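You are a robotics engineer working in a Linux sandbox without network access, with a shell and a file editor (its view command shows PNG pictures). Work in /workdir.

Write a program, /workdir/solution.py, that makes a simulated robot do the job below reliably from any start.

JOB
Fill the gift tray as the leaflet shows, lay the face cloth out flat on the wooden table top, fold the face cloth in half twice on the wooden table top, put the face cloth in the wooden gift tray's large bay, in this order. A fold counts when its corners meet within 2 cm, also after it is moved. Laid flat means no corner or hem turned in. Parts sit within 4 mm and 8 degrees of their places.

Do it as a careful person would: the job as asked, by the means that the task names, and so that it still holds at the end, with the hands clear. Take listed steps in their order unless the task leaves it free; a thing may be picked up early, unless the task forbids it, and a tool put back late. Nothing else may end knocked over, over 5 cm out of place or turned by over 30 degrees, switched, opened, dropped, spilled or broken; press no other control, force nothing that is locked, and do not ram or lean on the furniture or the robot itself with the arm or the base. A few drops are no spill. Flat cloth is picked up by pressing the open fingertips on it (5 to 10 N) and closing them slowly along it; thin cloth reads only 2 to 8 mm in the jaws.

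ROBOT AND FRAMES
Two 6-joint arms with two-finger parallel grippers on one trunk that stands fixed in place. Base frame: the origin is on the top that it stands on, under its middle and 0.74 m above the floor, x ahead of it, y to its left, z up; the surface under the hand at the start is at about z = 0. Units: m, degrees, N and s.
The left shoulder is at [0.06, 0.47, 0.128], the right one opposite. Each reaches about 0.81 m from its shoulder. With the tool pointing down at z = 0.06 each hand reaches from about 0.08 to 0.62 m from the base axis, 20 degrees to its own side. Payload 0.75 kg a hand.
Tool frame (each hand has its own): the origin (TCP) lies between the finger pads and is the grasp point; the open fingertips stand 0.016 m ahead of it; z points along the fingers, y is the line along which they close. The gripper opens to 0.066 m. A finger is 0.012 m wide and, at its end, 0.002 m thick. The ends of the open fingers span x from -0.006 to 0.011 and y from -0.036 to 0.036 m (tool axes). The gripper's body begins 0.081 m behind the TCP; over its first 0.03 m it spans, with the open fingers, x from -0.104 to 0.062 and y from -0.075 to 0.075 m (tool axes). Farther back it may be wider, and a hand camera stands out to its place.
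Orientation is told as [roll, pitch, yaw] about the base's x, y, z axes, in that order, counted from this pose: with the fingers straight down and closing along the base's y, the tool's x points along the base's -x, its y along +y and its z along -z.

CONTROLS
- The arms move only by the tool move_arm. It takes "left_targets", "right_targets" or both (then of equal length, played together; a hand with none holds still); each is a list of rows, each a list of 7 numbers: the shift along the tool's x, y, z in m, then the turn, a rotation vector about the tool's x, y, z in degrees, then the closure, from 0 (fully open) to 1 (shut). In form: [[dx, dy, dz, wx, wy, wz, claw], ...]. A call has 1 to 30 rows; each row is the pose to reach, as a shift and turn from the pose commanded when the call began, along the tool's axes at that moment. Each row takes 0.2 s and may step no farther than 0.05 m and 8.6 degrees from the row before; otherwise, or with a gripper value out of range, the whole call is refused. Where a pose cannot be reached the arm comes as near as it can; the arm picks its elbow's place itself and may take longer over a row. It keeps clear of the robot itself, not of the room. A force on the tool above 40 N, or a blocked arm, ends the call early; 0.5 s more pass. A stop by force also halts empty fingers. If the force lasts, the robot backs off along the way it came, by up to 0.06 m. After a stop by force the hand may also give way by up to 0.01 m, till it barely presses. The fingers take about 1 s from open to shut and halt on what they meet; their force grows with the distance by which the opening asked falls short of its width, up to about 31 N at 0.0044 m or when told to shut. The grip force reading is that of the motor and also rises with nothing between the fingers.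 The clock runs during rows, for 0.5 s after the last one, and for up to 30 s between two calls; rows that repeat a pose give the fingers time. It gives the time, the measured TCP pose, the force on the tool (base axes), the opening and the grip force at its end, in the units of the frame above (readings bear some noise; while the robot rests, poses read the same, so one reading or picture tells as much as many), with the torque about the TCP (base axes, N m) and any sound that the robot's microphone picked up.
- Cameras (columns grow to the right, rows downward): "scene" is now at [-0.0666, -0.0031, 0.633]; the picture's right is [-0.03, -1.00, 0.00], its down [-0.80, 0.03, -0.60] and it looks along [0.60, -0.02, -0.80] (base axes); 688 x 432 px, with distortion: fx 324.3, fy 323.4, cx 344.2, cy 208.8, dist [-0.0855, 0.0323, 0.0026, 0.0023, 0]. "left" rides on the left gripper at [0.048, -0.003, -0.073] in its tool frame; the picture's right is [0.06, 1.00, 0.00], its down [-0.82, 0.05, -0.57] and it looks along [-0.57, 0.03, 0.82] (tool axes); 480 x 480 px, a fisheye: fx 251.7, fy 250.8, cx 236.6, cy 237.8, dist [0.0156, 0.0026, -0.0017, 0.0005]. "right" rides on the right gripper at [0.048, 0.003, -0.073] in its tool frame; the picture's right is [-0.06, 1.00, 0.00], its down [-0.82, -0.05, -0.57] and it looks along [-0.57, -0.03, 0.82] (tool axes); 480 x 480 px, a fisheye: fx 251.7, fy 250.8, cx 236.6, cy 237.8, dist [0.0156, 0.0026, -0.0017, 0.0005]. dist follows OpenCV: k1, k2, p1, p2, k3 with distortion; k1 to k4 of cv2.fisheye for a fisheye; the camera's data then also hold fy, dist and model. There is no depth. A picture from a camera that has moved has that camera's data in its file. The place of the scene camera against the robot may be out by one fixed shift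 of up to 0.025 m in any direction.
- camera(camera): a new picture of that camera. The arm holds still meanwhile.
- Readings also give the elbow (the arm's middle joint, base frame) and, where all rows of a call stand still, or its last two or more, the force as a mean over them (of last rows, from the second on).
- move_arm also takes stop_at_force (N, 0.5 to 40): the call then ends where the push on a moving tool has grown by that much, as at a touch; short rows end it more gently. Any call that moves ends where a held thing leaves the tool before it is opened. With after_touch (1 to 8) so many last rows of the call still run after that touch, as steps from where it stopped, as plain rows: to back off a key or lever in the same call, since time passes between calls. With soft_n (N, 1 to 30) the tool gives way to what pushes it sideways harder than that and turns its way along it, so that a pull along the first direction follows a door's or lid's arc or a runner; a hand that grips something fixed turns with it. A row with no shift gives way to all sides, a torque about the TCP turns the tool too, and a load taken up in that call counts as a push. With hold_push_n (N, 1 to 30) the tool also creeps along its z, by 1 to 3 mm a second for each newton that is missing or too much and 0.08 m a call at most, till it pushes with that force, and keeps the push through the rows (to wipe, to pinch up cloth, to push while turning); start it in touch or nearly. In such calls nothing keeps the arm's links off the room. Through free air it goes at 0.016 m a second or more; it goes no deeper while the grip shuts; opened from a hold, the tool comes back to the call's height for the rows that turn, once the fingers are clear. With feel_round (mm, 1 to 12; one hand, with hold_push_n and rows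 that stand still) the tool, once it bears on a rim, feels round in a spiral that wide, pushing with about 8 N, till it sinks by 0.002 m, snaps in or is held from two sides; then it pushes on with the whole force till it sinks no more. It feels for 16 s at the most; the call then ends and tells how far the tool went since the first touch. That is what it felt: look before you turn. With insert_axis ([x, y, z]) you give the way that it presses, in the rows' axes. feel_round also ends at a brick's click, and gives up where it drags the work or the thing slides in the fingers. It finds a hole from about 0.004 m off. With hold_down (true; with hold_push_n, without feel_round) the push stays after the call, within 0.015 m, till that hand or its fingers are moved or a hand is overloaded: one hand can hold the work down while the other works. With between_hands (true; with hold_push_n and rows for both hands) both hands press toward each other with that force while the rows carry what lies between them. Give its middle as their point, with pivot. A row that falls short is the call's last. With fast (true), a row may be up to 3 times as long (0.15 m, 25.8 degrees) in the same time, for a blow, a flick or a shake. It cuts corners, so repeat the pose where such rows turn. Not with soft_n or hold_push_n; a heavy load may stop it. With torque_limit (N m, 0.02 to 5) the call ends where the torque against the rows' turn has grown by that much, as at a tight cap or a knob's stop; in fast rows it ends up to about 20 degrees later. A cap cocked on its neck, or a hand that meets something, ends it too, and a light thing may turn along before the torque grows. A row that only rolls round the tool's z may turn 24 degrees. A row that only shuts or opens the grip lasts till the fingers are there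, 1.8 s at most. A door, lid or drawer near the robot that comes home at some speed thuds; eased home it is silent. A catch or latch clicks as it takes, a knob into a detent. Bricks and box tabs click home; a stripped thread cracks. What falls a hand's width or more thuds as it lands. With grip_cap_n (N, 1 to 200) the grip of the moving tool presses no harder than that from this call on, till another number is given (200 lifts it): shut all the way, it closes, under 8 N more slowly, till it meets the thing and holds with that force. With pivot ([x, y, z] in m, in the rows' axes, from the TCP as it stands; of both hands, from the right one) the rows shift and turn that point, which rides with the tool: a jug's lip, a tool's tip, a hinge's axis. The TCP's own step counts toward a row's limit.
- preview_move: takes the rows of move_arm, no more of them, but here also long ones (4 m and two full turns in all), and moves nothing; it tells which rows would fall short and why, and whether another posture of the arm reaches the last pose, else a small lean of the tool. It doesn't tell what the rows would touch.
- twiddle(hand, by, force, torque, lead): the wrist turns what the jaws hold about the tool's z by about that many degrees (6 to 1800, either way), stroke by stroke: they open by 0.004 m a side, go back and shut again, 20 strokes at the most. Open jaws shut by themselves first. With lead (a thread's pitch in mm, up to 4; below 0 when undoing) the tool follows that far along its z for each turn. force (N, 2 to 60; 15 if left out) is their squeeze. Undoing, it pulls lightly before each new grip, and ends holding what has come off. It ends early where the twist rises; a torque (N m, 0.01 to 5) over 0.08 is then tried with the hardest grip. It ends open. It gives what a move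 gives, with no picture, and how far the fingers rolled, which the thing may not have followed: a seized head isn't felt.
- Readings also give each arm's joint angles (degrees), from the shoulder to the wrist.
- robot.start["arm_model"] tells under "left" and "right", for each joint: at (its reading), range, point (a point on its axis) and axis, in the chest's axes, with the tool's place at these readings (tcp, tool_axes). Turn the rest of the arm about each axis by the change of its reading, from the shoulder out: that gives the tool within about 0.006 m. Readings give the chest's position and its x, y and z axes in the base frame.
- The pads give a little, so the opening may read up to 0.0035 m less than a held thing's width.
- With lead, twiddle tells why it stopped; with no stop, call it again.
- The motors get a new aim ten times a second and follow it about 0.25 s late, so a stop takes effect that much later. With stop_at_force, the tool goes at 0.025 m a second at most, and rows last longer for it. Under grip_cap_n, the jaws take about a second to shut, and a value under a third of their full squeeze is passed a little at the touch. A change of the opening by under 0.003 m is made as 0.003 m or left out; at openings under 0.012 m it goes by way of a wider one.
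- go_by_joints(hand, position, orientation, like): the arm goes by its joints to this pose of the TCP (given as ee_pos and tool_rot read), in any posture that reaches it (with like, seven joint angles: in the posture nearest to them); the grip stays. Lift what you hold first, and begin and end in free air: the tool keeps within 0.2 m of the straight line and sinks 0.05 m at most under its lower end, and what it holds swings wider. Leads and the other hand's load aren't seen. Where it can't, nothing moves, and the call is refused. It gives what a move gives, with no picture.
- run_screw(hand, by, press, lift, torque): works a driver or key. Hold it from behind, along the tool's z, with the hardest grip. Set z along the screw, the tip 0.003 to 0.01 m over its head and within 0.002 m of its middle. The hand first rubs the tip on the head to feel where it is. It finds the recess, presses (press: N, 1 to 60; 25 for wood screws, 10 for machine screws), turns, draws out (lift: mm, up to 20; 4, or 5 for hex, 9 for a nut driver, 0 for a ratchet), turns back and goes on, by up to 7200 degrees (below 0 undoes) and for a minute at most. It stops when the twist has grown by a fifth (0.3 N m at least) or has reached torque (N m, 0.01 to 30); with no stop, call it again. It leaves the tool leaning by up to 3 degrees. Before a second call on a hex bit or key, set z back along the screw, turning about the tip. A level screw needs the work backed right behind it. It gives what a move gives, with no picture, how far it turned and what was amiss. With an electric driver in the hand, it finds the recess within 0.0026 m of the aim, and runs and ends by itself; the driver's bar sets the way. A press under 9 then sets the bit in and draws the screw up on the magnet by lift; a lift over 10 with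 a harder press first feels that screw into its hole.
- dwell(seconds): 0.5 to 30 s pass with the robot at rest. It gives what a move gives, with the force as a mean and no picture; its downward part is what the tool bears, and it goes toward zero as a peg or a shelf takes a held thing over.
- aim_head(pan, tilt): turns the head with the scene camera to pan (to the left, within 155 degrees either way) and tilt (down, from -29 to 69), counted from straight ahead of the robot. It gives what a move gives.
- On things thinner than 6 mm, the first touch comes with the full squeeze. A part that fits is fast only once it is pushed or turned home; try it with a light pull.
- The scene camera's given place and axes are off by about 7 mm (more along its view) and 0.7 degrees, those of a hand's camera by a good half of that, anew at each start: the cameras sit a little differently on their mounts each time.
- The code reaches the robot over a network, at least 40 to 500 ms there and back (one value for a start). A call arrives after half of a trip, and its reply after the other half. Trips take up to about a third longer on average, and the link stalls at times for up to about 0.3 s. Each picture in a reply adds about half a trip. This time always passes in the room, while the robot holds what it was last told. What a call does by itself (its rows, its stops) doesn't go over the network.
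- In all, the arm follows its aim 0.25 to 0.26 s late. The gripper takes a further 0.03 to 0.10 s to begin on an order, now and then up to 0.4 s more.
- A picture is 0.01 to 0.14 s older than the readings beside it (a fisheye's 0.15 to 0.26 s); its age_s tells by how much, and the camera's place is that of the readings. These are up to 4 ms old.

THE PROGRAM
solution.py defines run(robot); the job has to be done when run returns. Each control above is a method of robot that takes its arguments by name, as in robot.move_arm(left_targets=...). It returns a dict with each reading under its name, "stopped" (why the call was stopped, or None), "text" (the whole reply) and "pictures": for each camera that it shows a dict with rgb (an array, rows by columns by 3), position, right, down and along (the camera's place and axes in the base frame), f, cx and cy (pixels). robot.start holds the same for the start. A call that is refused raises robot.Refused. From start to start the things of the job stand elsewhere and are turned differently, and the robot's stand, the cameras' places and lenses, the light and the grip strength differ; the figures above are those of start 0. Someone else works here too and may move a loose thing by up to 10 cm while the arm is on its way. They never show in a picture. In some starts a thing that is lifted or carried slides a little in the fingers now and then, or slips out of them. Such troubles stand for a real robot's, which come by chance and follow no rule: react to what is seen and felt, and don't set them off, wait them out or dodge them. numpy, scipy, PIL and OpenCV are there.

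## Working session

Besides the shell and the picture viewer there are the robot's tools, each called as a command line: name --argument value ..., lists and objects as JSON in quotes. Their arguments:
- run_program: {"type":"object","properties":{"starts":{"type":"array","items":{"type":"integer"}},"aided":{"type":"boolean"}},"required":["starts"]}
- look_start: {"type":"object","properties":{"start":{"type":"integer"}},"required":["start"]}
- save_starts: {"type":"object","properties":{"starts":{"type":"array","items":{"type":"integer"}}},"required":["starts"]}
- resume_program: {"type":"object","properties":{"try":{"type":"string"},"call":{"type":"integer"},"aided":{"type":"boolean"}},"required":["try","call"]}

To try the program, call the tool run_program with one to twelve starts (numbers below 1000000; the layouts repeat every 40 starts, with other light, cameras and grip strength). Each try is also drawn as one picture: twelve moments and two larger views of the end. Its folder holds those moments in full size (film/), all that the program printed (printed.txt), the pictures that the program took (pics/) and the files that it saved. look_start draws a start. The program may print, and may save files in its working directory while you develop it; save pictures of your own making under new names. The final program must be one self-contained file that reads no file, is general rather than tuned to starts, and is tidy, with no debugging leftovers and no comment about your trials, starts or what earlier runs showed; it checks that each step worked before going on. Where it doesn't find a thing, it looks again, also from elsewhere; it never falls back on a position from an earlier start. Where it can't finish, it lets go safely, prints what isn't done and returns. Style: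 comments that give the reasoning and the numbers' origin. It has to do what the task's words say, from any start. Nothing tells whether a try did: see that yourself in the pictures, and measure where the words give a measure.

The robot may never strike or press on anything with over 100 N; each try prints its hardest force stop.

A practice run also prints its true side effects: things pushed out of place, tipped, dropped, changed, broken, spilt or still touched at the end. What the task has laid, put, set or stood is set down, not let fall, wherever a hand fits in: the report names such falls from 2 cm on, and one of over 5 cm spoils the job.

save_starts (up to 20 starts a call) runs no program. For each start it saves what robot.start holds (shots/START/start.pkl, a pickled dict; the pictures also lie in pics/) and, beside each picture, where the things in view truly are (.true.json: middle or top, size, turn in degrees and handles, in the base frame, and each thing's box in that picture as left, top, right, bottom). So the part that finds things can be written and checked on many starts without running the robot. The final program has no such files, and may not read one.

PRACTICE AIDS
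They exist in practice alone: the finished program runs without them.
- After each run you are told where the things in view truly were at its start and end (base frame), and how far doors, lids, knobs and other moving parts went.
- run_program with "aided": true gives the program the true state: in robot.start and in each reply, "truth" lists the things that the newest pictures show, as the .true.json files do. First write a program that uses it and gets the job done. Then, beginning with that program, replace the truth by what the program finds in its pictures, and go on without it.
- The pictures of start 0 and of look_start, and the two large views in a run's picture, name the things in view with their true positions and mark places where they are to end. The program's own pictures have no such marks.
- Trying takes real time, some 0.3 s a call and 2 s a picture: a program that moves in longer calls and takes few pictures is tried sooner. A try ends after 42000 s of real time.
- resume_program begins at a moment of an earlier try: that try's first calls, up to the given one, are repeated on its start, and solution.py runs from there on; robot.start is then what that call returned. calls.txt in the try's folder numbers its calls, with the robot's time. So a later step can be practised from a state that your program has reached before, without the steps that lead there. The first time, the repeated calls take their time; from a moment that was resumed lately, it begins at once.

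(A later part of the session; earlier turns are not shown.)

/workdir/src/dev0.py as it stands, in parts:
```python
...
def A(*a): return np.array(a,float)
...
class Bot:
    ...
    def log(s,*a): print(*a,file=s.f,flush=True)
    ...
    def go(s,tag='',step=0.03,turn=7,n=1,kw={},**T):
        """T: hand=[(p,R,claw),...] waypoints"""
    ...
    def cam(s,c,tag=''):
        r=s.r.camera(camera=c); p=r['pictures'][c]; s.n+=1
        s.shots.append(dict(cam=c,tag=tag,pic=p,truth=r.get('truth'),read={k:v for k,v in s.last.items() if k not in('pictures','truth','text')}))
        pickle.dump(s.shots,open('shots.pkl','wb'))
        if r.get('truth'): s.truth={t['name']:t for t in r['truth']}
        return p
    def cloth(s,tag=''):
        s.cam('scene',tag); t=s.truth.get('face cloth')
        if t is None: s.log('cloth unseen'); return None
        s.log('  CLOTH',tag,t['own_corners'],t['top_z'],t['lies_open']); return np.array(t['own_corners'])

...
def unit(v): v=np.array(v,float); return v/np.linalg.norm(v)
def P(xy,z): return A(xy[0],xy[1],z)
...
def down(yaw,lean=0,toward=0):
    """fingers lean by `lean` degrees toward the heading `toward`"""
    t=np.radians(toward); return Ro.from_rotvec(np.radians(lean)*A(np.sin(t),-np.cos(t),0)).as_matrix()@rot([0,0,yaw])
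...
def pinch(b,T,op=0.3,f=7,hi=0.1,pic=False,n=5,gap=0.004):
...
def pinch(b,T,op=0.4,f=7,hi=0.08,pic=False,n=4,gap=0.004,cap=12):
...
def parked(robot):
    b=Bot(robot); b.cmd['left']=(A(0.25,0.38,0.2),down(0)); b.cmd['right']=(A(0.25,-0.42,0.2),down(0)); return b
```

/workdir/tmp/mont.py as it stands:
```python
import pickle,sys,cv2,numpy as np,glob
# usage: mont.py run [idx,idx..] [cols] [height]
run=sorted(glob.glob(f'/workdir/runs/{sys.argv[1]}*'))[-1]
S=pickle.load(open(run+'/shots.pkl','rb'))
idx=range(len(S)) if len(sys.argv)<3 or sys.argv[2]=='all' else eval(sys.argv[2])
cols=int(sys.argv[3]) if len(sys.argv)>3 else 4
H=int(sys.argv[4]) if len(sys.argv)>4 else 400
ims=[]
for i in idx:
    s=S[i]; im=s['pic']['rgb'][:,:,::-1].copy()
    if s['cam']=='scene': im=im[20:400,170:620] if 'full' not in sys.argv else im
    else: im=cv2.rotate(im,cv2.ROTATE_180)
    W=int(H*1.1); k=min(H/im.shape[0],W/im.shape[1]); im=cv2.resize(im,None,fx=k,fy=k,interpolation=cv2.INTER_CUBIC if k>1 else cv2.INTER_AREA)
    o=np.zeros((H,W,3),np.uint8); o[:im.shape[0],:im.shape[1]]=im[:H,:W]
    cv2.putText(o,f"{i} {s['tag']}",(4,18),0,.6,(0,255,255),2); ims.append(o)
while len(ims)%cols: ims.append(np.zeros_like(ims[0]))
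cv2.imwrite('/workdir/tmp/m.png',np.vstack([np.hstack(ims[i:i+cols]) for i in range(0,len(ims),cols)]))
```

```bash
cd /workdir; r=$(ls -d runs/* | tail -1); grep -E "^(pinch|  CLOTH|fold|open|!)" $r/log.txt | sed -E 's/cmd \[[^]]*\] //' | cut -c1-180; grep -n joints $r/calls.txt; python3 tmp/mont.py $(basename $r) "range(3,14)" 4 400
```

```text
  CLOTH flat [[0.153, -0.163, 0.003], [0.451, -0.183, 0.003], [0.455, 0.119, 0.003], [0.168, 0.133, 0.006]] 0.009 0.99
pinch      t=60.8 w=25 l p [0.4391 0.096  0.0172] [0.1, -0.2, -90.3] F [4.1, -5.4, 11.6] w 0.0064 11.8 
pinch      t=60.8 w=25 r p [ 0.4392 -0.1575  0.0174] [-0.9, -0.8, 89.8] F [1.2, 2.4, 10.6] w 0.0048 14.4 
  CLOTH pinched [[0.171, -0.174, 0.003], [0.44, -0.176, 0.005], [0.44, 0.113, 0.004], [0.172, 0.128, 0.005]] 0.018 0.96
fold       t=64.8 w=39 l p [0.2039 0.1104 0.0401] [-0.4, 1.0, -90.1] F [3.1, -8.1, -1.3] w 0.0048 11.3 
fold       t=64.8 w=39 r p [ 0.2047 -0.1515  0.0407] [-0.8, -0.3, 89.7] F [1.7, 4.5, 1.3] w 0.0042 12.8 
  CLOTH down [[0.171, -0.174, 0.003], [0.201, -0.173, 0.019], [0.2, 0.125, 0.021], [0.172, 0.128, 0.006]] 0.034 0.49
open       t=67.4 w=46 l p [0.2009 0.1077 0.0323] [0.0, 0.0, -90.0] F [-0.5, -2.1, 3.1] w 0.0461 0.2 
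open       t=67.4 w=46 r p [ 0.201  -0.1552  0.0282] [-0.8, -0.6, 89.6] F [1.6, 3.3, 2.1] w 0.0461 0.0 
  CLOTH fold1 [[0.17, -0.174, 0.003], [0.169, -0.173, 0.019], [0.166, 0.127, 0.018], [0.172, 0.128, 0.003]] 0.026 0.54
pinch      t=84.1 w=71 r p [ 0.2348 -0.149   0.0195] [1.1, -0.4, 0.8] F [-1.2, -1.0, 8.4] w 0.0128 10.3 
  CLOTH pinched [[0.186, -0.172, 0.029], [0.183, -0.175, 0.039], [0.163, 0.112, 0.018], [0.168, 0.113, 0.003]] 0.04 0.5
fold       t=86.4 w=79 r p [ 0.2369 -0.0998  0.0999] [-0.1, 0.2, 0.6] F [-3.4, -7.6, -1.9] w 0.0109 11.2 
  CLOTH lifted [[0.184, -0.12, 0.104], [0.179, -0.123, 0.113], [0.163, 0.111, 0.018], [0.168, 0.112, 0.003]] 0.113 0.42
fold       t=89.4 w=89 r p [0.2355 0.073  0.0437] [-0.4, 0.2, 0.6] F [-6.1, -16.6, -1.4] w 0.0109 11.5 
  CLOTH down [[0.177, 0.059, 0.039], [0.172, 0.06, 0.049], [0.158, 0.112, 0.016], [0.165, 0.113, 0.003]] 0.066 0.27
open       t=92.3 w=99 r p [0.2298 0.0802 0.035 ] [-0.5, -0.1, 0.5] F [-2.3, -10.5, -0.6] w 0.0589 0.1 
  CLOTH fold2 [[0.171, 0.11, 0.022], [0.168, 0.128, 0.015], [0.157, 0.112, 0.01], [0.165, 0.112, 0.003]] 0.05 0.28
23:23 46.5 s go_by_joints
24:24 47.4 s go_by_joints
38:38 73.0 s go_by_joints
39:39 74.0 s go_by_joints
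60:60 97.8 s go_by_joints
61:61 98.7 s go_by_joints
```

View /workdir/tmp/m.png

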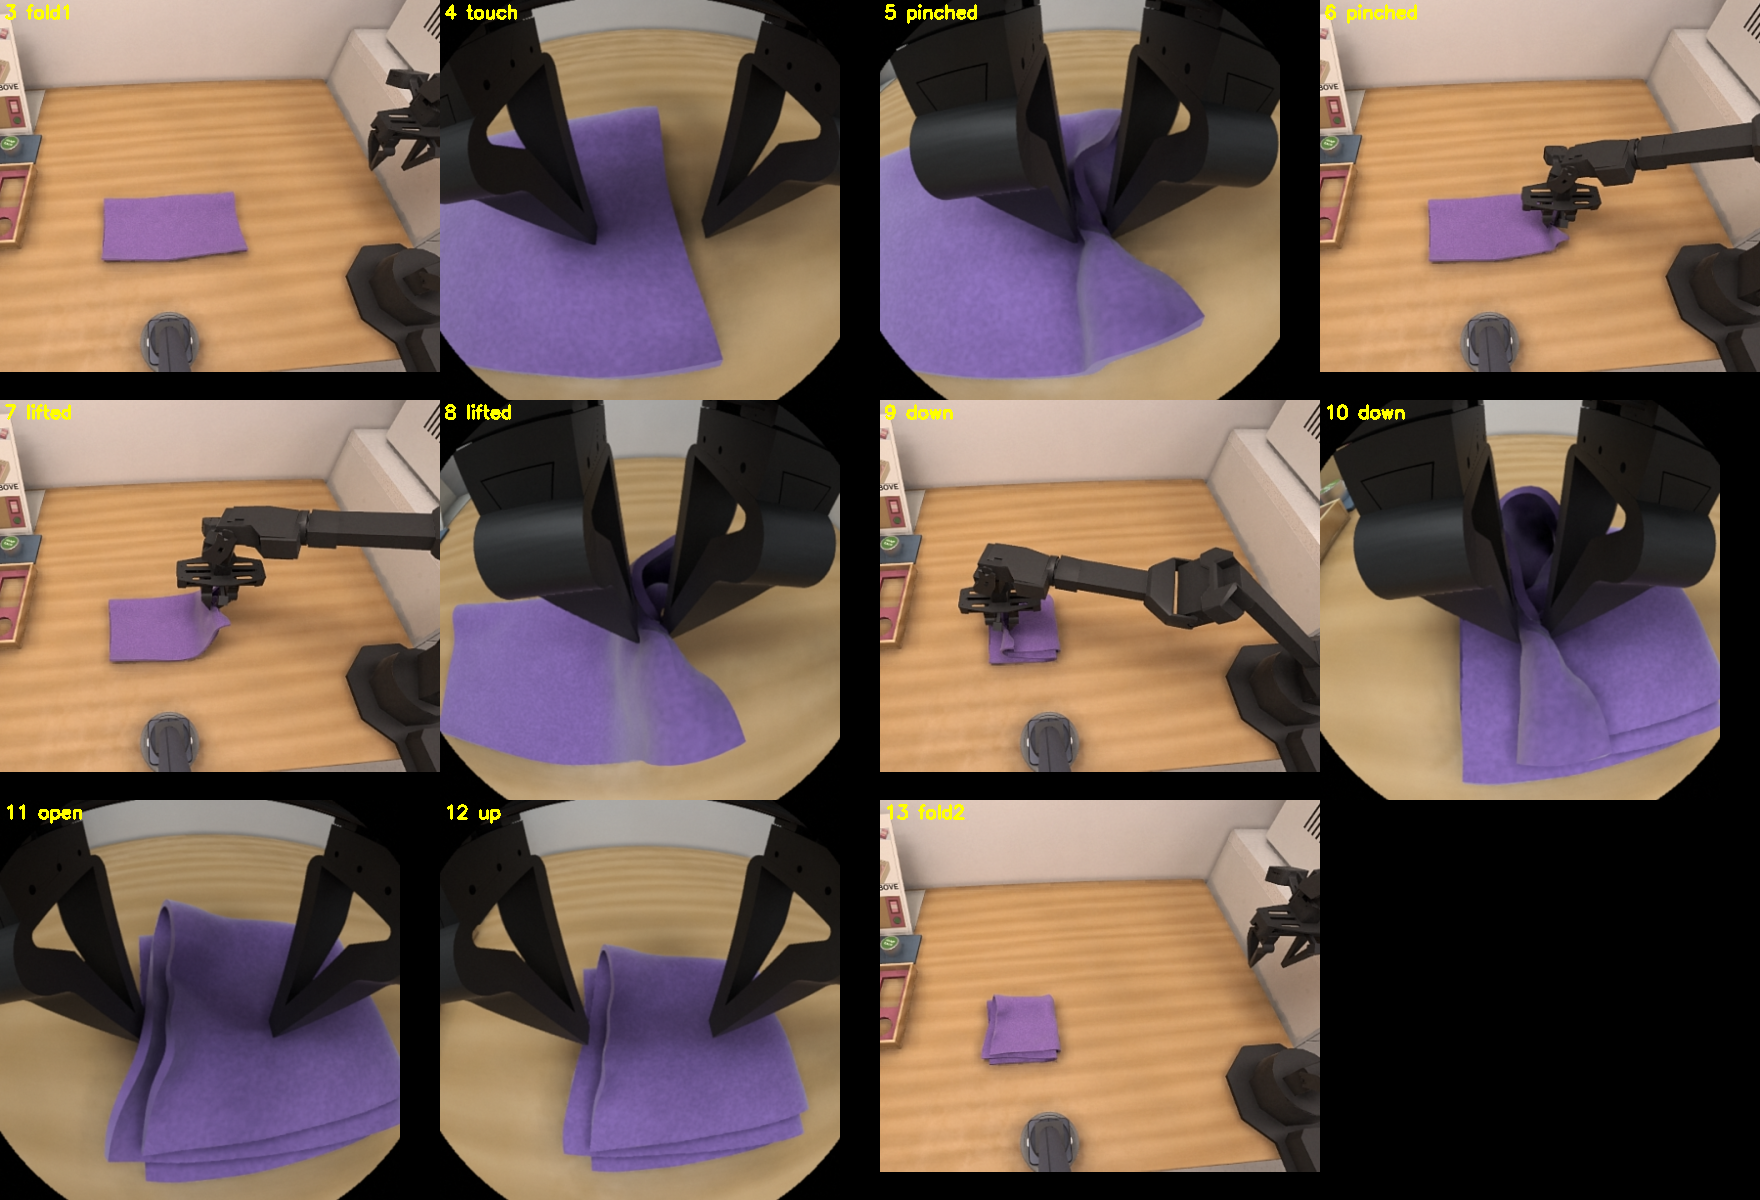

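```bash
cd /workdir
cat > solution.py <<'E'
import sys; sys.path.insert(0,'/workdir/src')
from dev0 import *
def rel(b,C): b.log('   REL',((C-C[3])*1000).round().astype(int).tolist())
def run(robot):
    b=parked(robot); h='left'
    C=b.cloth('fold2'); rel(b,C)
    bay=A(0.31,0.502)
    g=C[3][:2]+A(0.068,-0.018)
    pinch(b,{h:(g,down(0))},op=0.1,pic=True,gap=0.0); C=b.cloth('pinched'); rel(b,C)
    b.go('lift',step=0.02,left=[(P(g+A(0,-0.03),0.1),),(P(g+A(0,-0.03),0.2),)]); rel(b,b.cloth('lifted')); b.cam(h,'lifted')
    robot.aim_head(pan=30,tilt=55)
    b.go('carry',step=0.025,left=(P(bay+A(0,-0.04),0.2),)); rel(b,b.cloth('over')); b.cam(h,'over')
    b.go('lay',step=0.015,left=[(P(bay+A(0,-0.04),0.15),),(P(bay+A(0,0.02),0.08),),(P(bay+A(0,0.04),0.035),)]); rel(b,b.cloth('laid')); b.cam(h,'laid')
    b.go('open',left=(None,None,0.1)); b.cam(h,'open')
    b.go('up',step=.01,left=(P(bay+A(0,0.04),0.10),)); b.cam(h,'up'); b.go('away',left=(A(.25,.62,.2),)); rel(b,b.cloth('end'))
E
```

```text
(no output)
```

resume_program --try "runs/010_start0" --call 61 --aided true

```text
start 0: the program ran to its end; ended at 129 s after 24 calls; force stops 0; side effects: none; picture: runs/011_start0/film.png
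truly, at the start (base frame, m): wooden gift tray middle [0.31, 0.455, 0.018], turned -90.0 degrees; slatted soap dish middle [0.486, 0.535, 0.024], turned -90.0 degrees; blossom bath soap middle [0.486, 0.445, 0.021], turned -90.0 degrees; hand balm tin middle [0.479, 0.377, 0.025], turned -112.0 degrees; face cloth middle [0.468, -0.38, 0.007], its own corners [[0.454, -0.43, 0.008], [0.617, -0.527, 0.024], [0.384, -0.352, 0.008], [0.354, -0.215, 0.003]], 63% lying open; wooden table top top [0.346, 0.12, 0.0], turned -90.0 degrees; wooden gift tray's large bay top [0.31, 0.502, 0.006], turned -90.0 degrees; gift board middle [0.486, 0.45, 0.004], turned -90.0 degrees; bath gift leaflet middle [0.636, 0.55, 0.133], turned -90.0 degrees; microwave door middle [0.346, -0.804, 0.311], turned to 0.0 degrees (shut 0.0, open 100.0)
truly, at the end (base frame, m): wooden gift tray middle [0.31, 0.455, 0.018], turned -90.0 degrees; slatted soap dish middle [0.486, 0.535, 0.024], turned -90.0 degrees; blossom bath soap middle [0.486, 0.445, 0.021], turned -90.0 degrees; hand balm tin middle [0.479, 0.377, 0.025], turned -112.0 degrees; face cloth middle [0.323, 0.482, 0.023], its own corners [[0.241, 0.537, 0.029], [0.247, 0.554, 0.009], [0.26, 0.565, 0.011], [0.258, 0.516, 0.009]], 26% lying open; wooden table top top [0.346, 0.12, 0.0], turned -90.0 degrees; wooden gift tray's large bay top [0.31, 0.502, 0.006], turned -90.0 degrees; gift board middle [0.486, 0.45, 0.004], turned -90.0 degrees; bath gift leaflet middle [0.636, 0.55, 0.133], turned -90.0 degrees
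truly, parts that move: microwave door turns from 0 (shut) to 100 (open) degrees: 0 at the start, 0 to 0 on the way, 0 at the end
```

```bash
cd /workdir; r=$(ls -d runs/* | tail -1); grep -E "^(pinch|touch|   REL|lift|lay|open|!)" $r/log.txt | sed -E 's/cmd \[[^]]*\] //' | cut -c1-150; python3 tmp/mont.py $(basename $r) "range(1,13)" 4 400 full
```

```text
   REL [[6, -2, 19], [3, 16, 12], [-8, 0, 7], [0, 0, 0]]
touch      t=105.0 w=8 l p [0.2329 0.0937 0.0244] [-0.2, 0.0, -0.2] F [-0.4, 1.9, 2.7] w 0.0608 0.0 stopped in row 6 (left hand): the force on the too
pinch      t=109.2 w=24 l p [0.233  0.0866 0.0241] [-1.7, -0.5, -0.1] F [1.0, -4.9, 11.2] w 0.016 10.3 
   REL [[7, -26, 43], [20, 2, 35], [1, 1, 11], [0, 0, 0]]
lift       t=112.4 w=35 l p [0.2321 0.0662 0.1879] [1.5, 0.6, 0.1] F [0.4, -1.1, -3.5] w 0.0125 10.6 
   REL [[0, -89, 190], [17, -41, 187], [0, -38, 155], [0, 0, 0]]
   REL [[-21, -98, 192], [-4, -47, 187], [-19, -44, 153], [0, 0, 0]]
lay        t=122.8 w=64 l p [0.3127 0.5364 0.0353] [-0.9, -0.3, -0.3] F [-0.1, -1.9, 8.4] w 0.0125 10.4 
   REL [[-7, -17, 48], [2, 25, 41], [10, 46, 12], [0, 0, 0]]
open       t=124.8 w=72 l p [0.3128 0.5395 0.0343] [-0.8, -0.4, 0.3] F [1.4, 2.1, 8.0] w 0.0589 0.0 
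   REL [[-17, 21, 20], [-11, 38, 0], [2, 49, 2], [0, 0, 0]]
```

View /workdir/tmp/m.png

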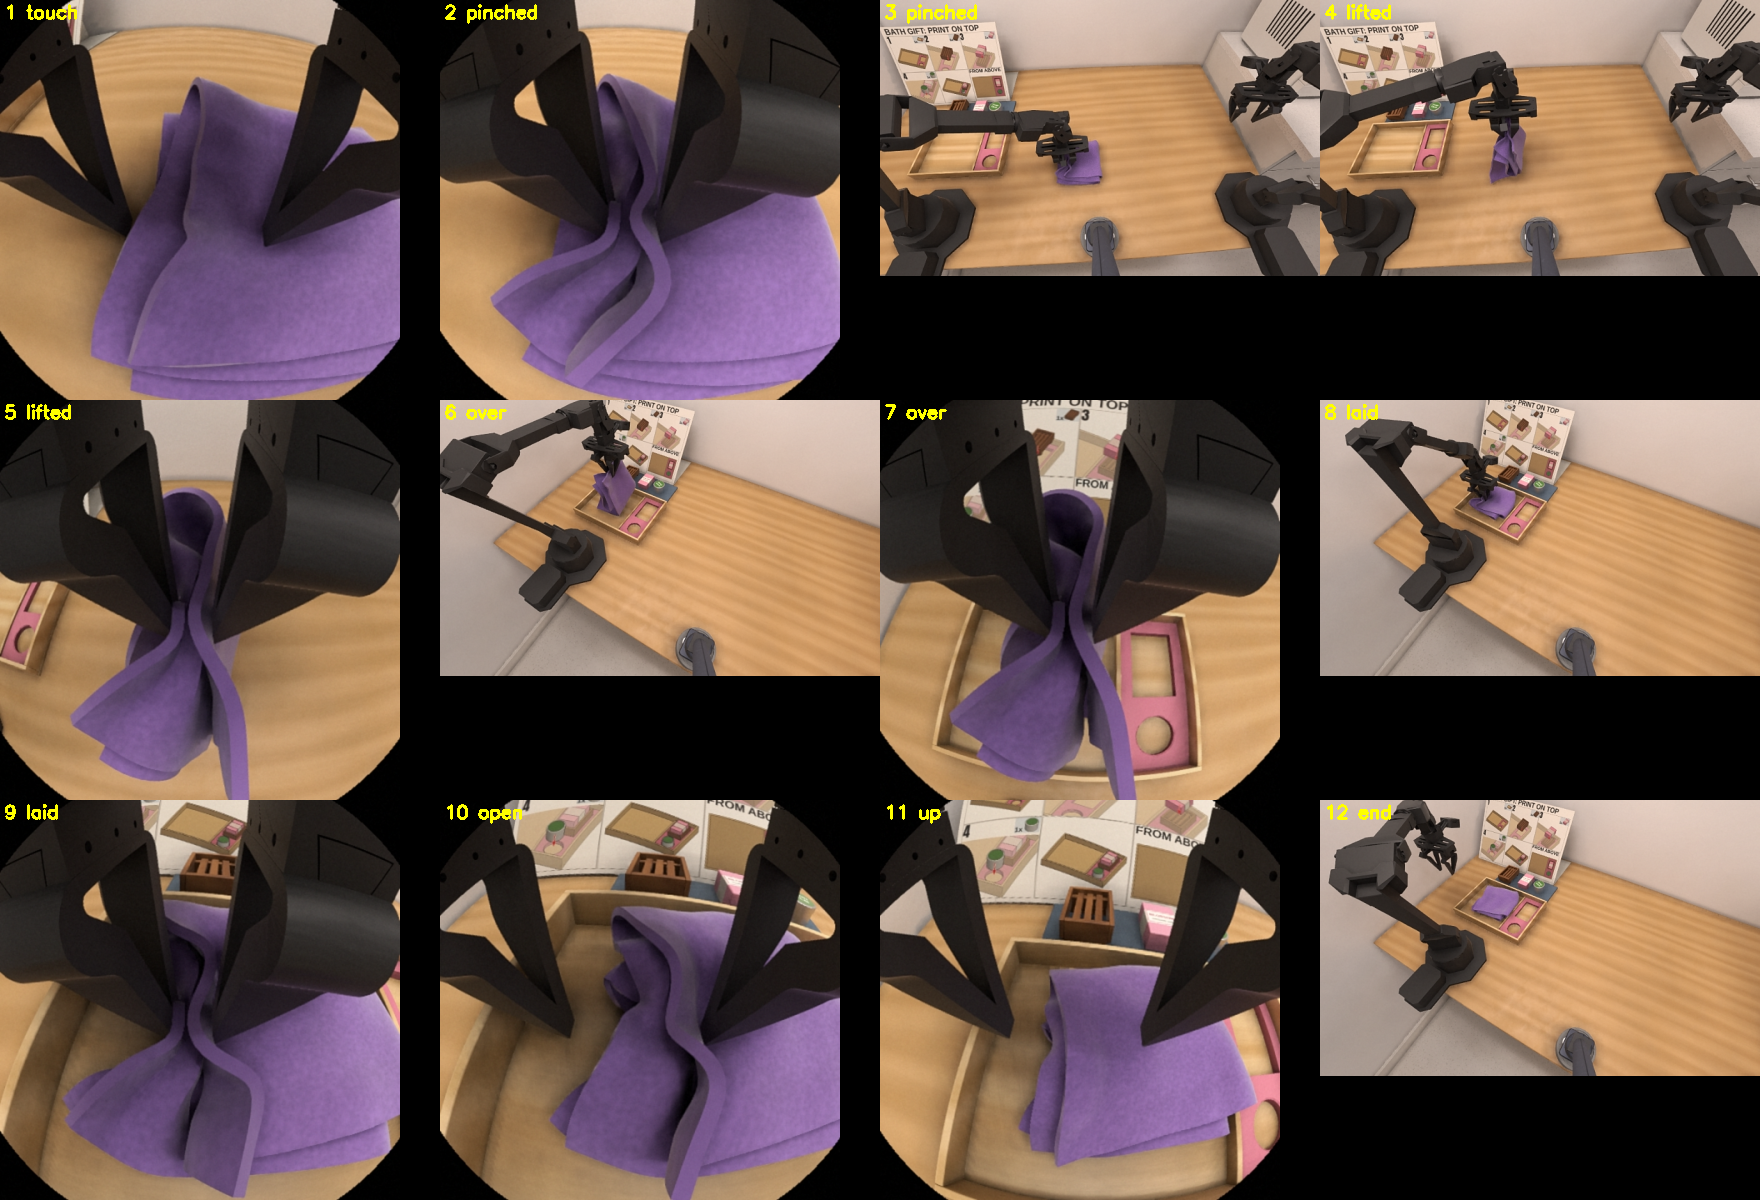

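```bash
cd /workdir; cat > solution.py <<'E'
import sys; sys.path.insert(0,'/workdir/src')
from dev0 import *
def rel(b,C): b.log('   REL',((C-C[3])*1000).round().astype(int).tolist(),C[3])
def run(robot):
    b=parked(robot); h='left'
    C=b.cloth('fold2'); rel(b,C)
    bay=A(0.31,0.502); d=unit((1,-1))
    g=A(0.162,0.118)+d*0.025
    pinch(b,{h:(g,down(-45))},op=0.0,pic=True,gap=0.0); C=b.cloth('pinched'); rel(b,C)
    b.go('lift',step=0.02,left=[(P(g+d*.04,0.12),),(P(g+d*.06,0.25),)]); rel(b,b.cloth('lifted')); b.cam(h,'lifted')
    robot.aim_head(pan=30,tilt=55)
    b.go('carry',step=0.025,left=(P(bay+d*0.05,0.25),)); rel(b,b.cloth('over'))
    b.go('lay',step=0.015,left=[(P(bay+d*.05,0.2),),(P(bay-d*0.04,0.09),),(P(bay-d*0.075,0.032),)]); rel(b,b.cloth('laid')); b.cam(h,'laid')
    b.go('open',left=(None,None,0.2)); b.cam(h,'open')
    b.go('up',step=.01,left=(P(bay-d*.075,0.10),)); b.cam(h,'up'); b.go('away',left=(A(.25,.62,.2),)); rel(b,b.cloth('end'))
E
cat > tmp/last.sh <<'E'
cd /workdir; r=$(ls -d runs/* | tail -1); grep -E "^(pinch|touch|   REL|lay|!)" $r/log.txt | sed -E 's/cmd \[[^]]*\] //' | cut -c1-130; python3 tmp/mont.py $(basename $r) "$1" ${2:-6} ${3:-300}
E
```

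```text
(no output)
```

resume_program --try "runs/010_start0" --call 61 --aided true

```text
start 0: the program ran to its end; ended at 132 s after 23 calls; force stops 0; side effects: none; picture: runs/012_start0/film.png
truly, at the start (base frame, m): wooden gift tray middle [0.31, 0.455, 0.018], turned -90.0 degrees; slatted soap dish middle [0.486, 0.535, 0.024], turned -90.0 degrees; blossom bath soap middle [0.486, 0.445, 0.021], turned -90.0 degrees; hand balm tin middle [0.479, 0.377, 0.025], turned -112.0 degrees; face cloth middle [0.468, -0.38, 0.007], its own corners [[0.454, -0.43, 0.008], [0.617, -0.527, 0.024], [0.384, -0.352, 0.008], [0.354, -0.215, 0.003]], 63% lying open; wooden table top top [0.346, 0.12, 0.0], turned -90.0 degrees; wooden gift tray's large bay top [0.31, 0.502, 0.006], turned -90.0 degrees; gift board middle [0.486, 0.45, 0.004], turned -90.0 degrees; bath gift leaflet middle [0.636, 0.55, 0.133], turned -90.0 degrees; microwave door middle [0.346, -0.804, 0.311], turned to 0.0 degrees (shut 0.0, open 100.0)
truly, at the end (base frame, m): wooden gift tray middle [0.31, 0.455, 0.018], turned -90.0 degrees; slatted soap dish middle [0.486, 0.535, 0.024], turned -90.0 degrees; blossom bath soap middle [0.486, 0.445, 0.021], turned -90.0 degrees; hand balm tin middle [0.479, 0.377, 0.025], turned -112.0 degrees; face cloth middle [0.319, 0.502, 0.024], its own corners [[0.248, 0.563, 0.042], [0.251, 0.582, 0.018], [0.241, 0.565, 0.018], [0.259, 0.567, 0.009]], 24% lying open; wooden table top top [0.346, 0.12, 0.0], turned -90.0 degrees; wooden gift tray's large bay top [0.31, 0.502, 0.006], turned -90.0 degrees; gift board middle [0.486, 0.45, 0.004], turned -90.0 degrees; bath gift leaflet middle [0.636, 0.55, 0.133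], turned -90.0 degrees
truly, parts that move: microwave door turns from 0 (shut) to 100 (open) degrees: 0 at the start, 0 to 0 on the way, 0 at the end
```

```bash
bash /workdir/tmp/last.sh "[1,2,4,8,9,10]"
```

```text
   REL [[6, -2, 19], [3, 16, 12], [-8, 0, 7], [0, 0, 0]] [0.165 0.112 0.003]
touch      t=105.3 w=7 l p [0.1803 0.0988 0.0181] [0.0, 0.1, -44.4] F [0.4, -2.2, 3.8] w 0.064 0.4 stopped in row 8 (left hand): t
pinch      t=110.8 w=22 l p [0.1817 0.0983 0.0149] [-0.2, -0.4, -44.7] F [-0.2, 3.4, 18.4] w 0.009 11.7 
   REL [[6, -7, 43], [-2, 8, 12], [-7, 3, 14], [0, 0, 0]] [0.167 0.108 0.002]
   REL [[12, -10, 49], [-2, 8, 15], [-7, 4, 17], [0, 0, 0]] [0.203 0.07  0.233]
   REL [[10, -9, 50], [-4, 9, 15], [-8, 5, 16], [0, 0, 0]] [0.33  0.472 0.228]
lay        t=125.7 w=69 l p [0.2556 0.5522 0.0318] [-0.5, -0.3, -45.2] F [0.8, -0.4, 3.1] w 0.0083 9.7 
   REL [[5, -7, 47], [-4, 9, 15], [-9, 5, 16], [0, 0, 0]] [0.247 0.558 0.014]
   REL [[-11, -4, 33], [-8, 15, 9], [-18, -2, 9], [0, 0, 0]] [0.259 0.567 0.009]
```

View /workdir/tmp/m.png

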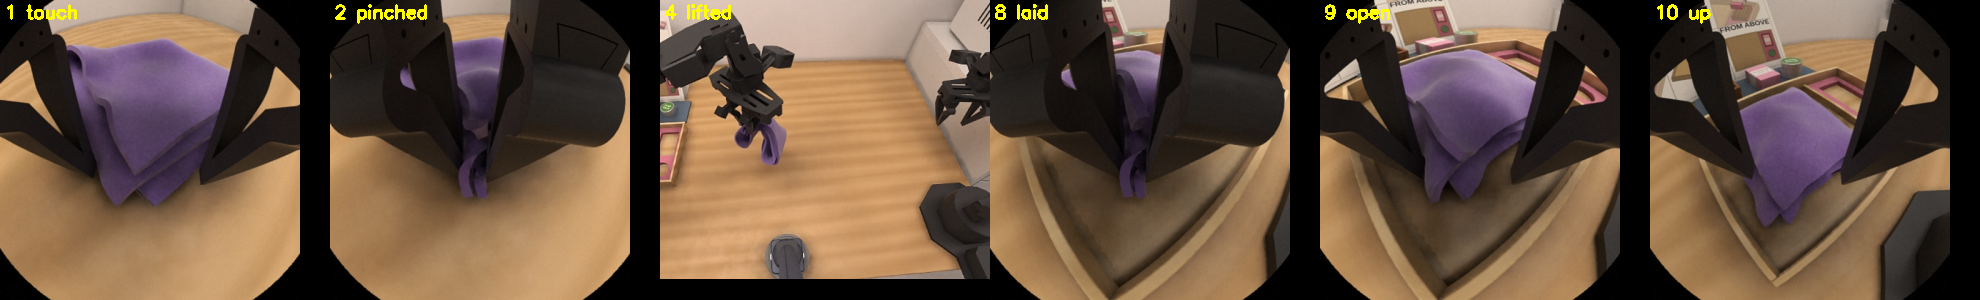

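```bash
cd /workdir; cat > solution.py <<'E'
import sys; sys.path.insert(0,'/workdir/src')
from dev0 import *
def rel(b,C): b.log('   REL',((C-C[3])*1000).round().astype(int).tolist(),C[3])
def run(robot):
    b=parked(robot); h='left'
    C=b.cloth('fold2'); rel(b,C)
    bay=A(0.31,0.502)
    g=A(0.232,0.045)
    pinch(b,{h:(g,down(0))},op=0.0,pic=True,gap=0.0,f=12,n=6); C=b.cloth('pinched'); rel(b,C)
    b.go('lift',step=0.015,left=[(P(g,0.15),)]); rel(b,b.cloth('lifted')); b.cam(h,'lifted')
    robot.aim_head(pan=30,tilt=55)
    b.go('carry',step=0.025,left=(P(bay,0.15),)); rel(b,b.cloth('over'))
    b.go('lay',step=0.015,left=[(P(bay,0.034),)]); rel(b,b.cloth('laid')); b.cam(h,'laid')
    b.go('open',left=(None,None,0.0)); b.cam(h,'open')
    b.go('up',step=.005,left=(P(bay,0.08),)); b.cam(h,'up'); b.go('away',left=(A(.25,.62,.2),)); rel(b,b.cloth('end'))
E
```

```text
(no output)
```

resume_program --try "runs/010_start0" --call 61 --aided true

```text
start 0: the program ran to its end; ended at 129 s after 23 calls; force stops 0; side effects: none; picture: runs/013_start0/film.png
truly, at the start (base frame, m): wooden gift tray middle [0.31, 0.455, 0.018], turned -90.0 degrees; slatted soap dish middle [0.486, 0.535, 0.024], turned -90.0 degrees; blossom bath soap middle [0.486, 0.445, 0.021], turned -90.0 degrees; hand balm tin middle [0.479, 0.377, 0.025], turned -112.0 degrees; face cloth middle [0.468, -0.38, 0.007], its own corners [[0.454, -0.43, 0.008], [0.617, -0.527, 0.024], [0.384, -0.352, 0.008], [0.354, -0.215, 0.003]], 63% lying open; wooden table top top [0.346, 0.12, 0.0], turned -90.0 degrees; wooden gift tray's large bay top [0.31, 0.502, 0.006], turned -90.0 degrees; gift board middle [0.486, 0.45, 0.004], turned -90.0 degrees; bath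 gift leaflet middle [0.636, 0.55, 0.133], turned -90.0 degrees; microwave door middle [0.346, -0.804, 0.311], turned to 0.0 degrees (shut 0.0, open 100.0)
truly, at the end (base frame, m): wooden gift tray middle [0.31, 0.455, 0.018], turned -90.0 degrees; slatted soap dish middle [0.486, 0.535, 0.024], turned -90.0 degrees; blossom bath soap middle [0.486, 0.445, 0.021], turned -90.0 degrees; hand balm tin middle [0.479, 0.377, 0.025], turned -112.0 degrees; face cloth middle [0.314, 0.481, 0.026], its own corners [[0.243, 0.544, 0.014], [0.245, 0.539, 0.009], [0.242, 0.509, 0.009], [0.257, 0.466, 0.009]], 22% lying open; wooden table top top [0.346, 0.12, 0.0], turned -90.0 degrees; wooden gift tray's large bay top [0.31, 0.502, 0.006], turned -90.0 degrees; gift board middle [0.486, 0.45, 0.004], turned -90.0 degrees; bath gift leaflet middle [0.636, 0.55, 0.133], turned -90.0 degrees
truly, parts that move: microwave door turns from 0 (shut) to 100 (open) degrees: 0 at the start, 0 to 0 on the way, 0 at the end
```

```bash
bash /workdir/tmp/last.sh "[1,2,4,8,9,10]"
```

```text
   REL [[6, -2, 19], [3, 16, 12], [-8, 0, 7], [0, 0, 0]] [0.165 0.112 0.003]
touch      t=105.1 w=10 l p [0.2321 0.0452 0.0274] [0.4, 0.2, 0.1] F [0.4, 0.2, 1.9] w 0.064 0.0 stopped in row 6 (left hand): the
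pinch      t=109.9 w=34 l p [0.2327 0.0418 0.0254] [-0.7, -0.1, 0.3] F [-0.4, 1.5, 15.2] w 0.0269 10.4 
   REL [[14, -5, 33], [7, 14, 17], [-8, 1, 8], [0, 0, 0]] [0.17  0.1   0.003]
   REL [[-5, 37, 47], [-5, 24, 8], [-13, 18, 16], [0, 0, 0]] [0.172 0.049 0.05 ]
   REL [[-9, 34, 46], [-6, 23, 8], [-14, 19, 16], [0, 0, 0]] [0.255 0.499 0.06 ]
lay        t=121.9 w=97 l p [0.311  0.5027 0.04  ] [0.1, -0.2, 0.2] F [-0.8, 1.1, 13.8] w 0.0195 10.1 
   REL [[-7, 51, 7], [-11, 50, 0], [-16, 24, 0], [0, 0, 0]] [0.26  0.486 0.009]
   REL [[-14, 78, 5], [-12, 73, 0], [-15, 43, 0], [0, 0, 0]] [0.257 0.466 0.009]
```

View /workdir/tmp/m.png

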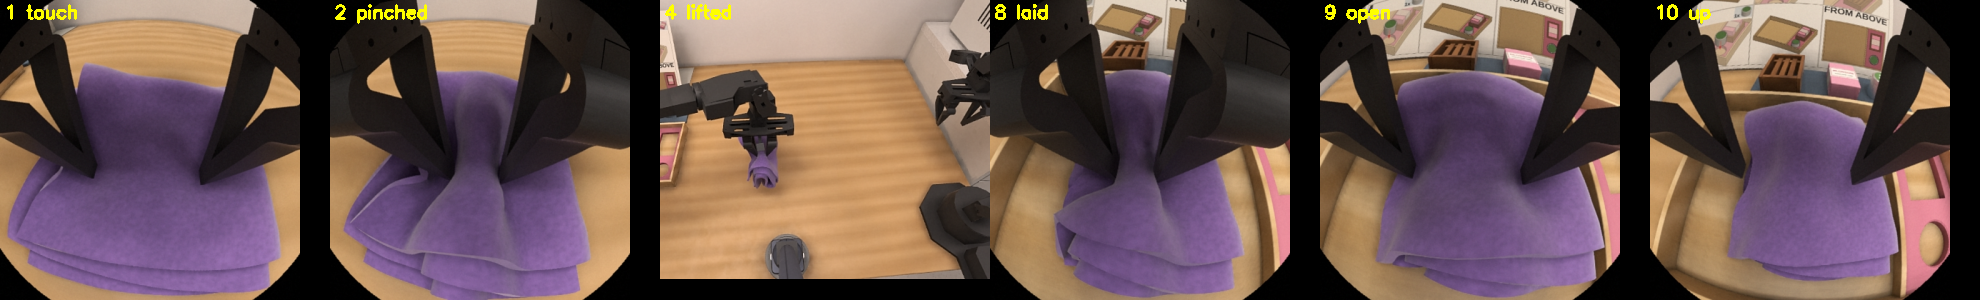

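```bash
cd /workdir
cat > solution.py <<'E'
import sys; sys.path.insert(0,'/workdir/src')
from dev0 import *
def rel(b,C): b.log('   REL',((C-C[3])*1000).round().astype(int).tolist(),C[3])
def run(robot):
    b=parked(robot); h='left'
    C=b.cloth('fold2'); rel(b,C)
    bay=A(0.31,0.502)
    g=A(0.235,-0.012)
    pinch(b,{h:(g,down(0))},op=0.0,pic=True,gap=0.0,f=7,n=5); C=b.cloth('pinched'); rel(b,C)
    b.go('lift',step=0.02,left=[(P(g+A(0,.03),0.1),),(P(g+A(0,.08),0.21),)]); rel(b,b.cloth('lifted')); b.cam(h,'lifted')
    robot.aim_head(pan=30,tilt=55)
    b.go('carry',step=0.025,left=(P(bay+A(0,.06),0.21),)); rel(b,b.cloth('over'))
    b.go('lay',step=0.015,left=[(P(bay+A(0,.06),0.165),),(P(bay+A(0,-.025),0.08),),(P(bay+A(0,-.055),0.035),)]); rel(b,b.cloth('laid')); b.cam(h,'laid')
    b.go('open',left=(None,None,0.2)); b.cam(h,'open')
    b.go('up',step=.005,left=(P(bay+A(0,-.055),0.08),)); b.cam(h,'up'); b.go('away',left=(A(.25,.62,.2),)); rel(b,b.cloth('end'))
E
```

```text
(no output)
```

resume_program --try "runs/010_start0" --call 61 --aided true

```text
start 0: the program ran to its end; ended at 131 s after 23 calls; force stops 0; side effects: none; picture: runs/014_start0/film.png
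truly, at the start (base frame, m): wooden gift tray middle [0.31, 0.455, 0.018], turned -90.0 degrees; slatted soap dish middle [0.486, 0.535, 0.024], turned -90.0 degrees; blossom bath soap middle [0.486, 0.445, 0.021], turned -90.0 degrees; hand balm tin middle [0.479, 0.377, 0.025], turned -112.0 degrees; face cloth middle [0.468, -0.38, 0.007], its own corners [[0.454, -0.43, 0.008], [0.617, -0.527, 0.024], [0.384, -0.352, 0.008], [0.354, -0.215, 0.003]], 63% lying open; wooden table top top [0.346, 0.12, 0.0], turned -90.0 degrees; wooden gift tray's large bay top [0.31, 0.502, 0.006], turned -90.0 degrees; gift board middle [0.486, 0.45, 0.004], turned -90.0 degrees; bath gift leaflet middle [0.636, 0.55, 0.133], turned -90.0 degrees; microwave door middle [0.346, -0.804, 0.311], turned to 0.0 degrees (shut 0.0, open 100.0)
truly, at the end (base frame, m): wooden gift tray middle [0.31, 0.455, 0.018], turned -90.0 degrees; slatted soap dish middle [0.486, 0.535, 0.024], turned -90.0 degrees; blossom bath soap middle [0.486, 0.445, 0.021], turned -90.0 degrees; hand balm tin middle [0.479, 0.377, 0.025], turned -112.0 degrees; face cloth middle [0.31, 0.488, 0.022], its own corners [[0.227, 0.543, 0.029], [0.237, 0.557, 0.018], [0.232, 0.544, 0.013], [0.246, 0.539, 0.009]], 25% lying open; wooden table top top [0.346, 0.12, 0.0], turned -90.0 degrees; wooden gift tray's large bay top [0.31, 0.502, 0.006], turned -90.0 degrees; gift board middle [0.486, 0.45, 0.004], turned -90.0 degrees; bath gift leaflet middle [0.636, 0.55, 0.133], turned -90.0 degrees
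truly, parts that move: microwave door turns from 0 (shut) to 100 (open) degrees: 0 at the start, 0 to 0 on the way, 0 at the end
```

```bash
bash /workdir/tmp/last.sh "[1,2,4,8,9,10]"
```

```text
   REL [[6, -2, 19], [3, 16, 12], [-8, 0, 7], [0, 0, 0]] [0.165 0.112 0.003]
touch      t=105.4 w=10 l p [ 0.2349 -0.0111  0.028 ] [0.8, 0.3, 0.2] F [-1.7, 4.4, 0.3] w 0.064 0.1 stopped in row 5 (left hand):
pinch      t=109.5 w=29 l p [ 0.2365 -0.014   0.0258] [0.0, 0.0, 0.4] F [-0.1, 2.5, 9.8] w 0.0224 8.9 
   REL [[7, -3, 23], [3, 15, 11], [-8, -1, 7], [0, 0, 0]] [0.161 0.082 0.003]
   REL [[-14, 34, 41], [-7, 20, 6], [-9, 12, 9], [0, 0, 0]] [0.159 0.054 0.071]
   REL [[-17, 38, 37], [-8, 22, 3], [-11, 13, 7], [0, 0, 0]] [0.246 0.536 0.084]
lay        t=124.0 w=90 l p [0.3088 0.449  0.0425] [0.2, 0.2, 0.0] F [0.0, -0.6, 6.1] w 0.015 9.8 
   REL [[-16, 2, 20], [-10, 16, 10], [-14, 3, 4], [0, 0, 0]] [0.245 0.52  0.009]
   REL [[-19, 4, 20], [-9, 18, 9], [-14, 5, 4], [0, 0, 0]] [0.246 0.539 0.009]
```

View /workdir/tmp/m.png

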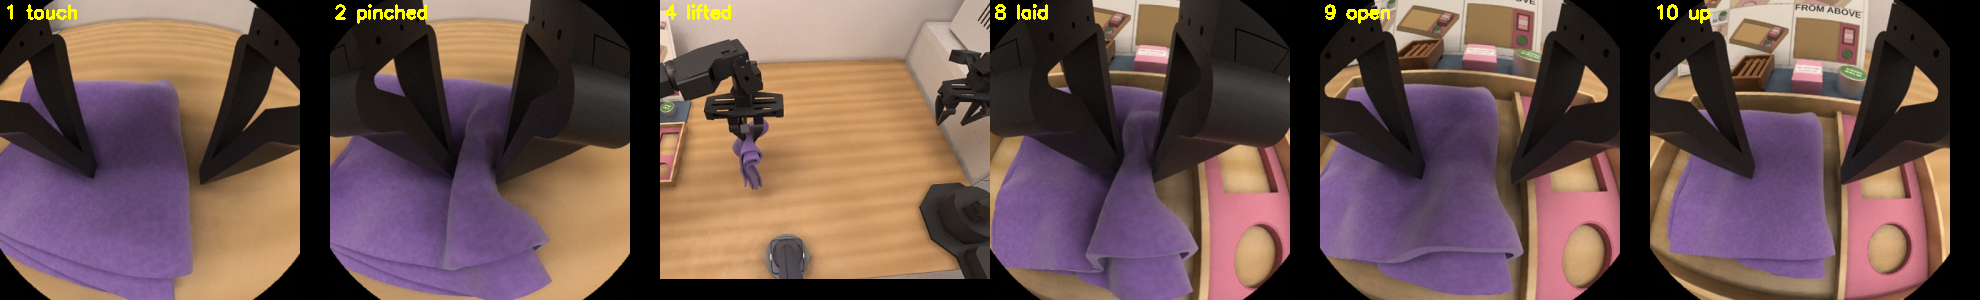

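```bash
cd /workdir
cat > solution.py <<'E'
import sys; sys.path.insert(0,'/workdir/src')
from dev0 import *
def run(robot):
    b=parked(robot); h='left'
    C=b.cloth('fold1')
    b.go('look',left=(A(.22,.17,.08),down(-60),0)); b.go('look',left=(A(.2,.13,.045),down(-60),0)); b.cam(h,'c2')
    b.go('look',left=(A(.19,.0,.05),down(0),0)); b.cam(h,'mid')
    # pat
    b.go('over',left=(A(.185,.09,.045),down(0),0.3))
    b.go('touch',step=0.004,left=(b.cmd[h][0]-A(0,0,0.045),),kw=dict(stop_at_force=4)); b.cloth('pat')
    b.go('up',left=(A(.185,.09,.06),)); b.cloth('patted'); b.cam(h,'patted')
    # drag top layer to the left and away
    b.go('over',left=(A(.2,.08,.04),down(0),0.3))
    b.go('touch',step=0.004,left=(b.cmd[h][0]-A(0,0,0.045),),kw=dict(stop_at_force=4)); b.cloth('touch')
    b.go('drag',step=0.003,left=(b.cmd[h][0]+A(0.008,0.018,0),)); b.cloth('dragged'); b.cam(h,'dragged')
    b.go('up',left=(b.cmd[h][0]+A(0,0,.04),)); b.cloth('up'); b.cam(h,'up')
    # pull the top layer toward the robot, very light touch
    b.go('over',left=(A(.21,.08,.04),down(0),0.3))
    b.go('touch',step=0.004,left=(b.cmd[h][0]-A(0,0,0.045),),kw=dict(stop_at_force=3)); b.cloth('touch')
    b.go('drag',step=0.003,left=(b.cmd[h][0]+A(-0.02,0,0.003),)); b.cloth('dragged')
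    b.go('up',left=(b.cmd[h][0]+A(0,0,.04),)); b.cloth('up'); b.cam(h,'up')
E
```

```text
(no output)
```

resume_program --try "runs/010_start0" --call 39 --aided true

```text
start 0: the program ran to its end; ended at 100 s after 29 calls; force stops 0; side effects: none; picture: runs/015_start0/film.png
truly, at the start (base frame, m): wooden gift tray middle [0.31, 0.455, 0.018], turned -90.0 degrees; slatted soap dish middle [0.486, 0.535, 0.024], turned -90.0 degrees; blossom bath soap middle [0.486, 0.445, 0.021], turned -90.0 degrees; hand balm tin middle [0.479, 0.377, 0.025], turned -112.0 degrees; face cloth middle [0.468, -0.38, 0.007], its own corners [[0.454, -0.43, 0.008], [0.617, -0.527, 0.024], [0.384, -0.352, 0.008], [0.354, -0.215, 0.003]], 63% lying open; wooden table top top [0.346, 0.12, 0.0], turned -90.0 degrees; wooden gift tray's large bay top [0.31, 0.502, 0.006], turned -90.0 degrees; gift board middle [0.486, 0.45, 0.004], turned -90.0 degrees; bath gift leaflet middle [0.636, 0.55, 0.133], turned -90.0 degrees; microwave door middle [0.346, -0.804, 0.311], turned to 0.0 degrees (shut 0.0, open 100.0)
truly, at the end (base frame, m): wooden gift tray middle [0.31, 0.455, 0.018], turned -90.0 degrees; slatted soap dish middle [0.486, 0.535, 0.024], turned -90.0 degrees; blossom bath soap middle [0.486, 0.445, 0.021], turned -90.0 degrees; hand balm tin middle [0.479, 0.377, 0.025], turned -112.0 degrees; face cloth middle [0.238, -0.004, 0.007], its own corners [[0.16, -0.154, 0.003], [0.159, -0.153, 0.019], [0.17, 0.147, 0.016], [0.178, 0.147, 0.003]], 53% lying open; wooden table top top [0.346, 0.12, 0.0], turned -90.0 degrees; wooden gift tray's large bay top [0.31, 0.502, 0.006], turned -90.0 degrees; microwave door middle [0.346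, -0.804, 0.311], turned to 0.0 degrees (shut 0.0, open 100.0)
truly, parts that move: microwave door turns from 0 (shut) to 100 (open) degrees: 0 at the start, 0 to 0 on the way, 0 at the end
```

```bash
cd /workdir; r=$(ls -d runs/* | tail -1); grep -E "^(touch|drag|  CLOTH|!)" $r/log.txt | sed -E 's/cmd \[[^]]*\] //' | cut -c1-130; python3 tmp/mont.py $(basename $r) "[1,2,5,10]" 4 460
```

```text
  CLOTH fold1 [[0.17, -0.174, 0.003], [0.169, -0.173, 0.019], [0.166, 0.127, 0.018], [0.172, 0.128, 0.003]] 0.026 0.54
touch      t=84.5 w=12 l p [0.1842 0.0906 0.0214] [0.5, 0.2, 0.1] F [1.3, -4.6, 0.2] w 0.0461 0.0 stopped in row 8 (left hand): th
  CLOTH pat [[0.17, -0.174, 0.003], [0.169, -0.173, 0.02], [0.164, 0.127, 0.004], [0.172, 0.127, 0.001]] 0.026 0.54
  CLOTH patted [[0.169, -0.173, 0.003], [0.167, -0.172, 0.019], [0.165, 0.13, 0.015], [0.172, 0.13, 0.003]] 0.025 0.54
touch      t=89.5 w=22 l p [0.1987 0.0822 0.0224] [0.7, 0.2, 0.2] F [-0.7, 1.6, -0.8] w 0.0461 0.0 stopped in row 8 (left hand): t
  CLOTH touch [[0.169, -0.172, 0.003], [0.167, -0.171, 0.019], [0.164, 0.13, 0.015], [0.171, 0.131, 0.003]] 0.025 0.53
drag       t=91.8 w=28 l p [0.2043 0.0975 0.0224] [1.0, 0.3, -0.3] F [2.2, -8.3, 1.3] w 0.0461 0.1 
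  CLOTH dragged [[0.16, -0.155, 0.003], [0.159, -0.154, 0.019], [0.17, 0.145, 0.015], [0.177, 0.146, 0.003]] 0.025 0.53
  CLOTH up [[0.16, -0.154, 0.003], [0.159, -0.153, 0.019], [0.17, 0.147, 0.016], [0.178, 0.147, 0.003]] 0.025 0.53
touch      t=96.2 w=34 l p [0.2074 0.0829 0.0374] [1.0, 0.4, -0.1] F [-1.3, 4.0, -0.9] w 0.0464 0.0 stopped in row 4 (left hand): 
  CLOTH touch [[0.16, -0.154, 0.003], [0.159, -0.153, 0.019], [0.17, 0.147, 0.016], [0.178, 0.147, 0.003]] 0.025 0.53
drag       t=98.5 w=36 l p [0.1901 0.082  0.0386] [1.5, 0.5, 0.0] F [2.5, -9.0, -2.9] w 0.0464 0.0 
  CLOTH dragged [[0.16, -0.154, 0.003], [0.159, -0.153, 0.019], [0.17, 0.147, 0.016], [0.178, 0.147, 0.003]] 0.025 0.53
  CLOTH up [[0.16, -0.154, 0.003], [0.159, -0.153, 0.019], [0.17, 0.147, 0.016], [0.178, 0.147, 0.003]] 0.025 0.53
```

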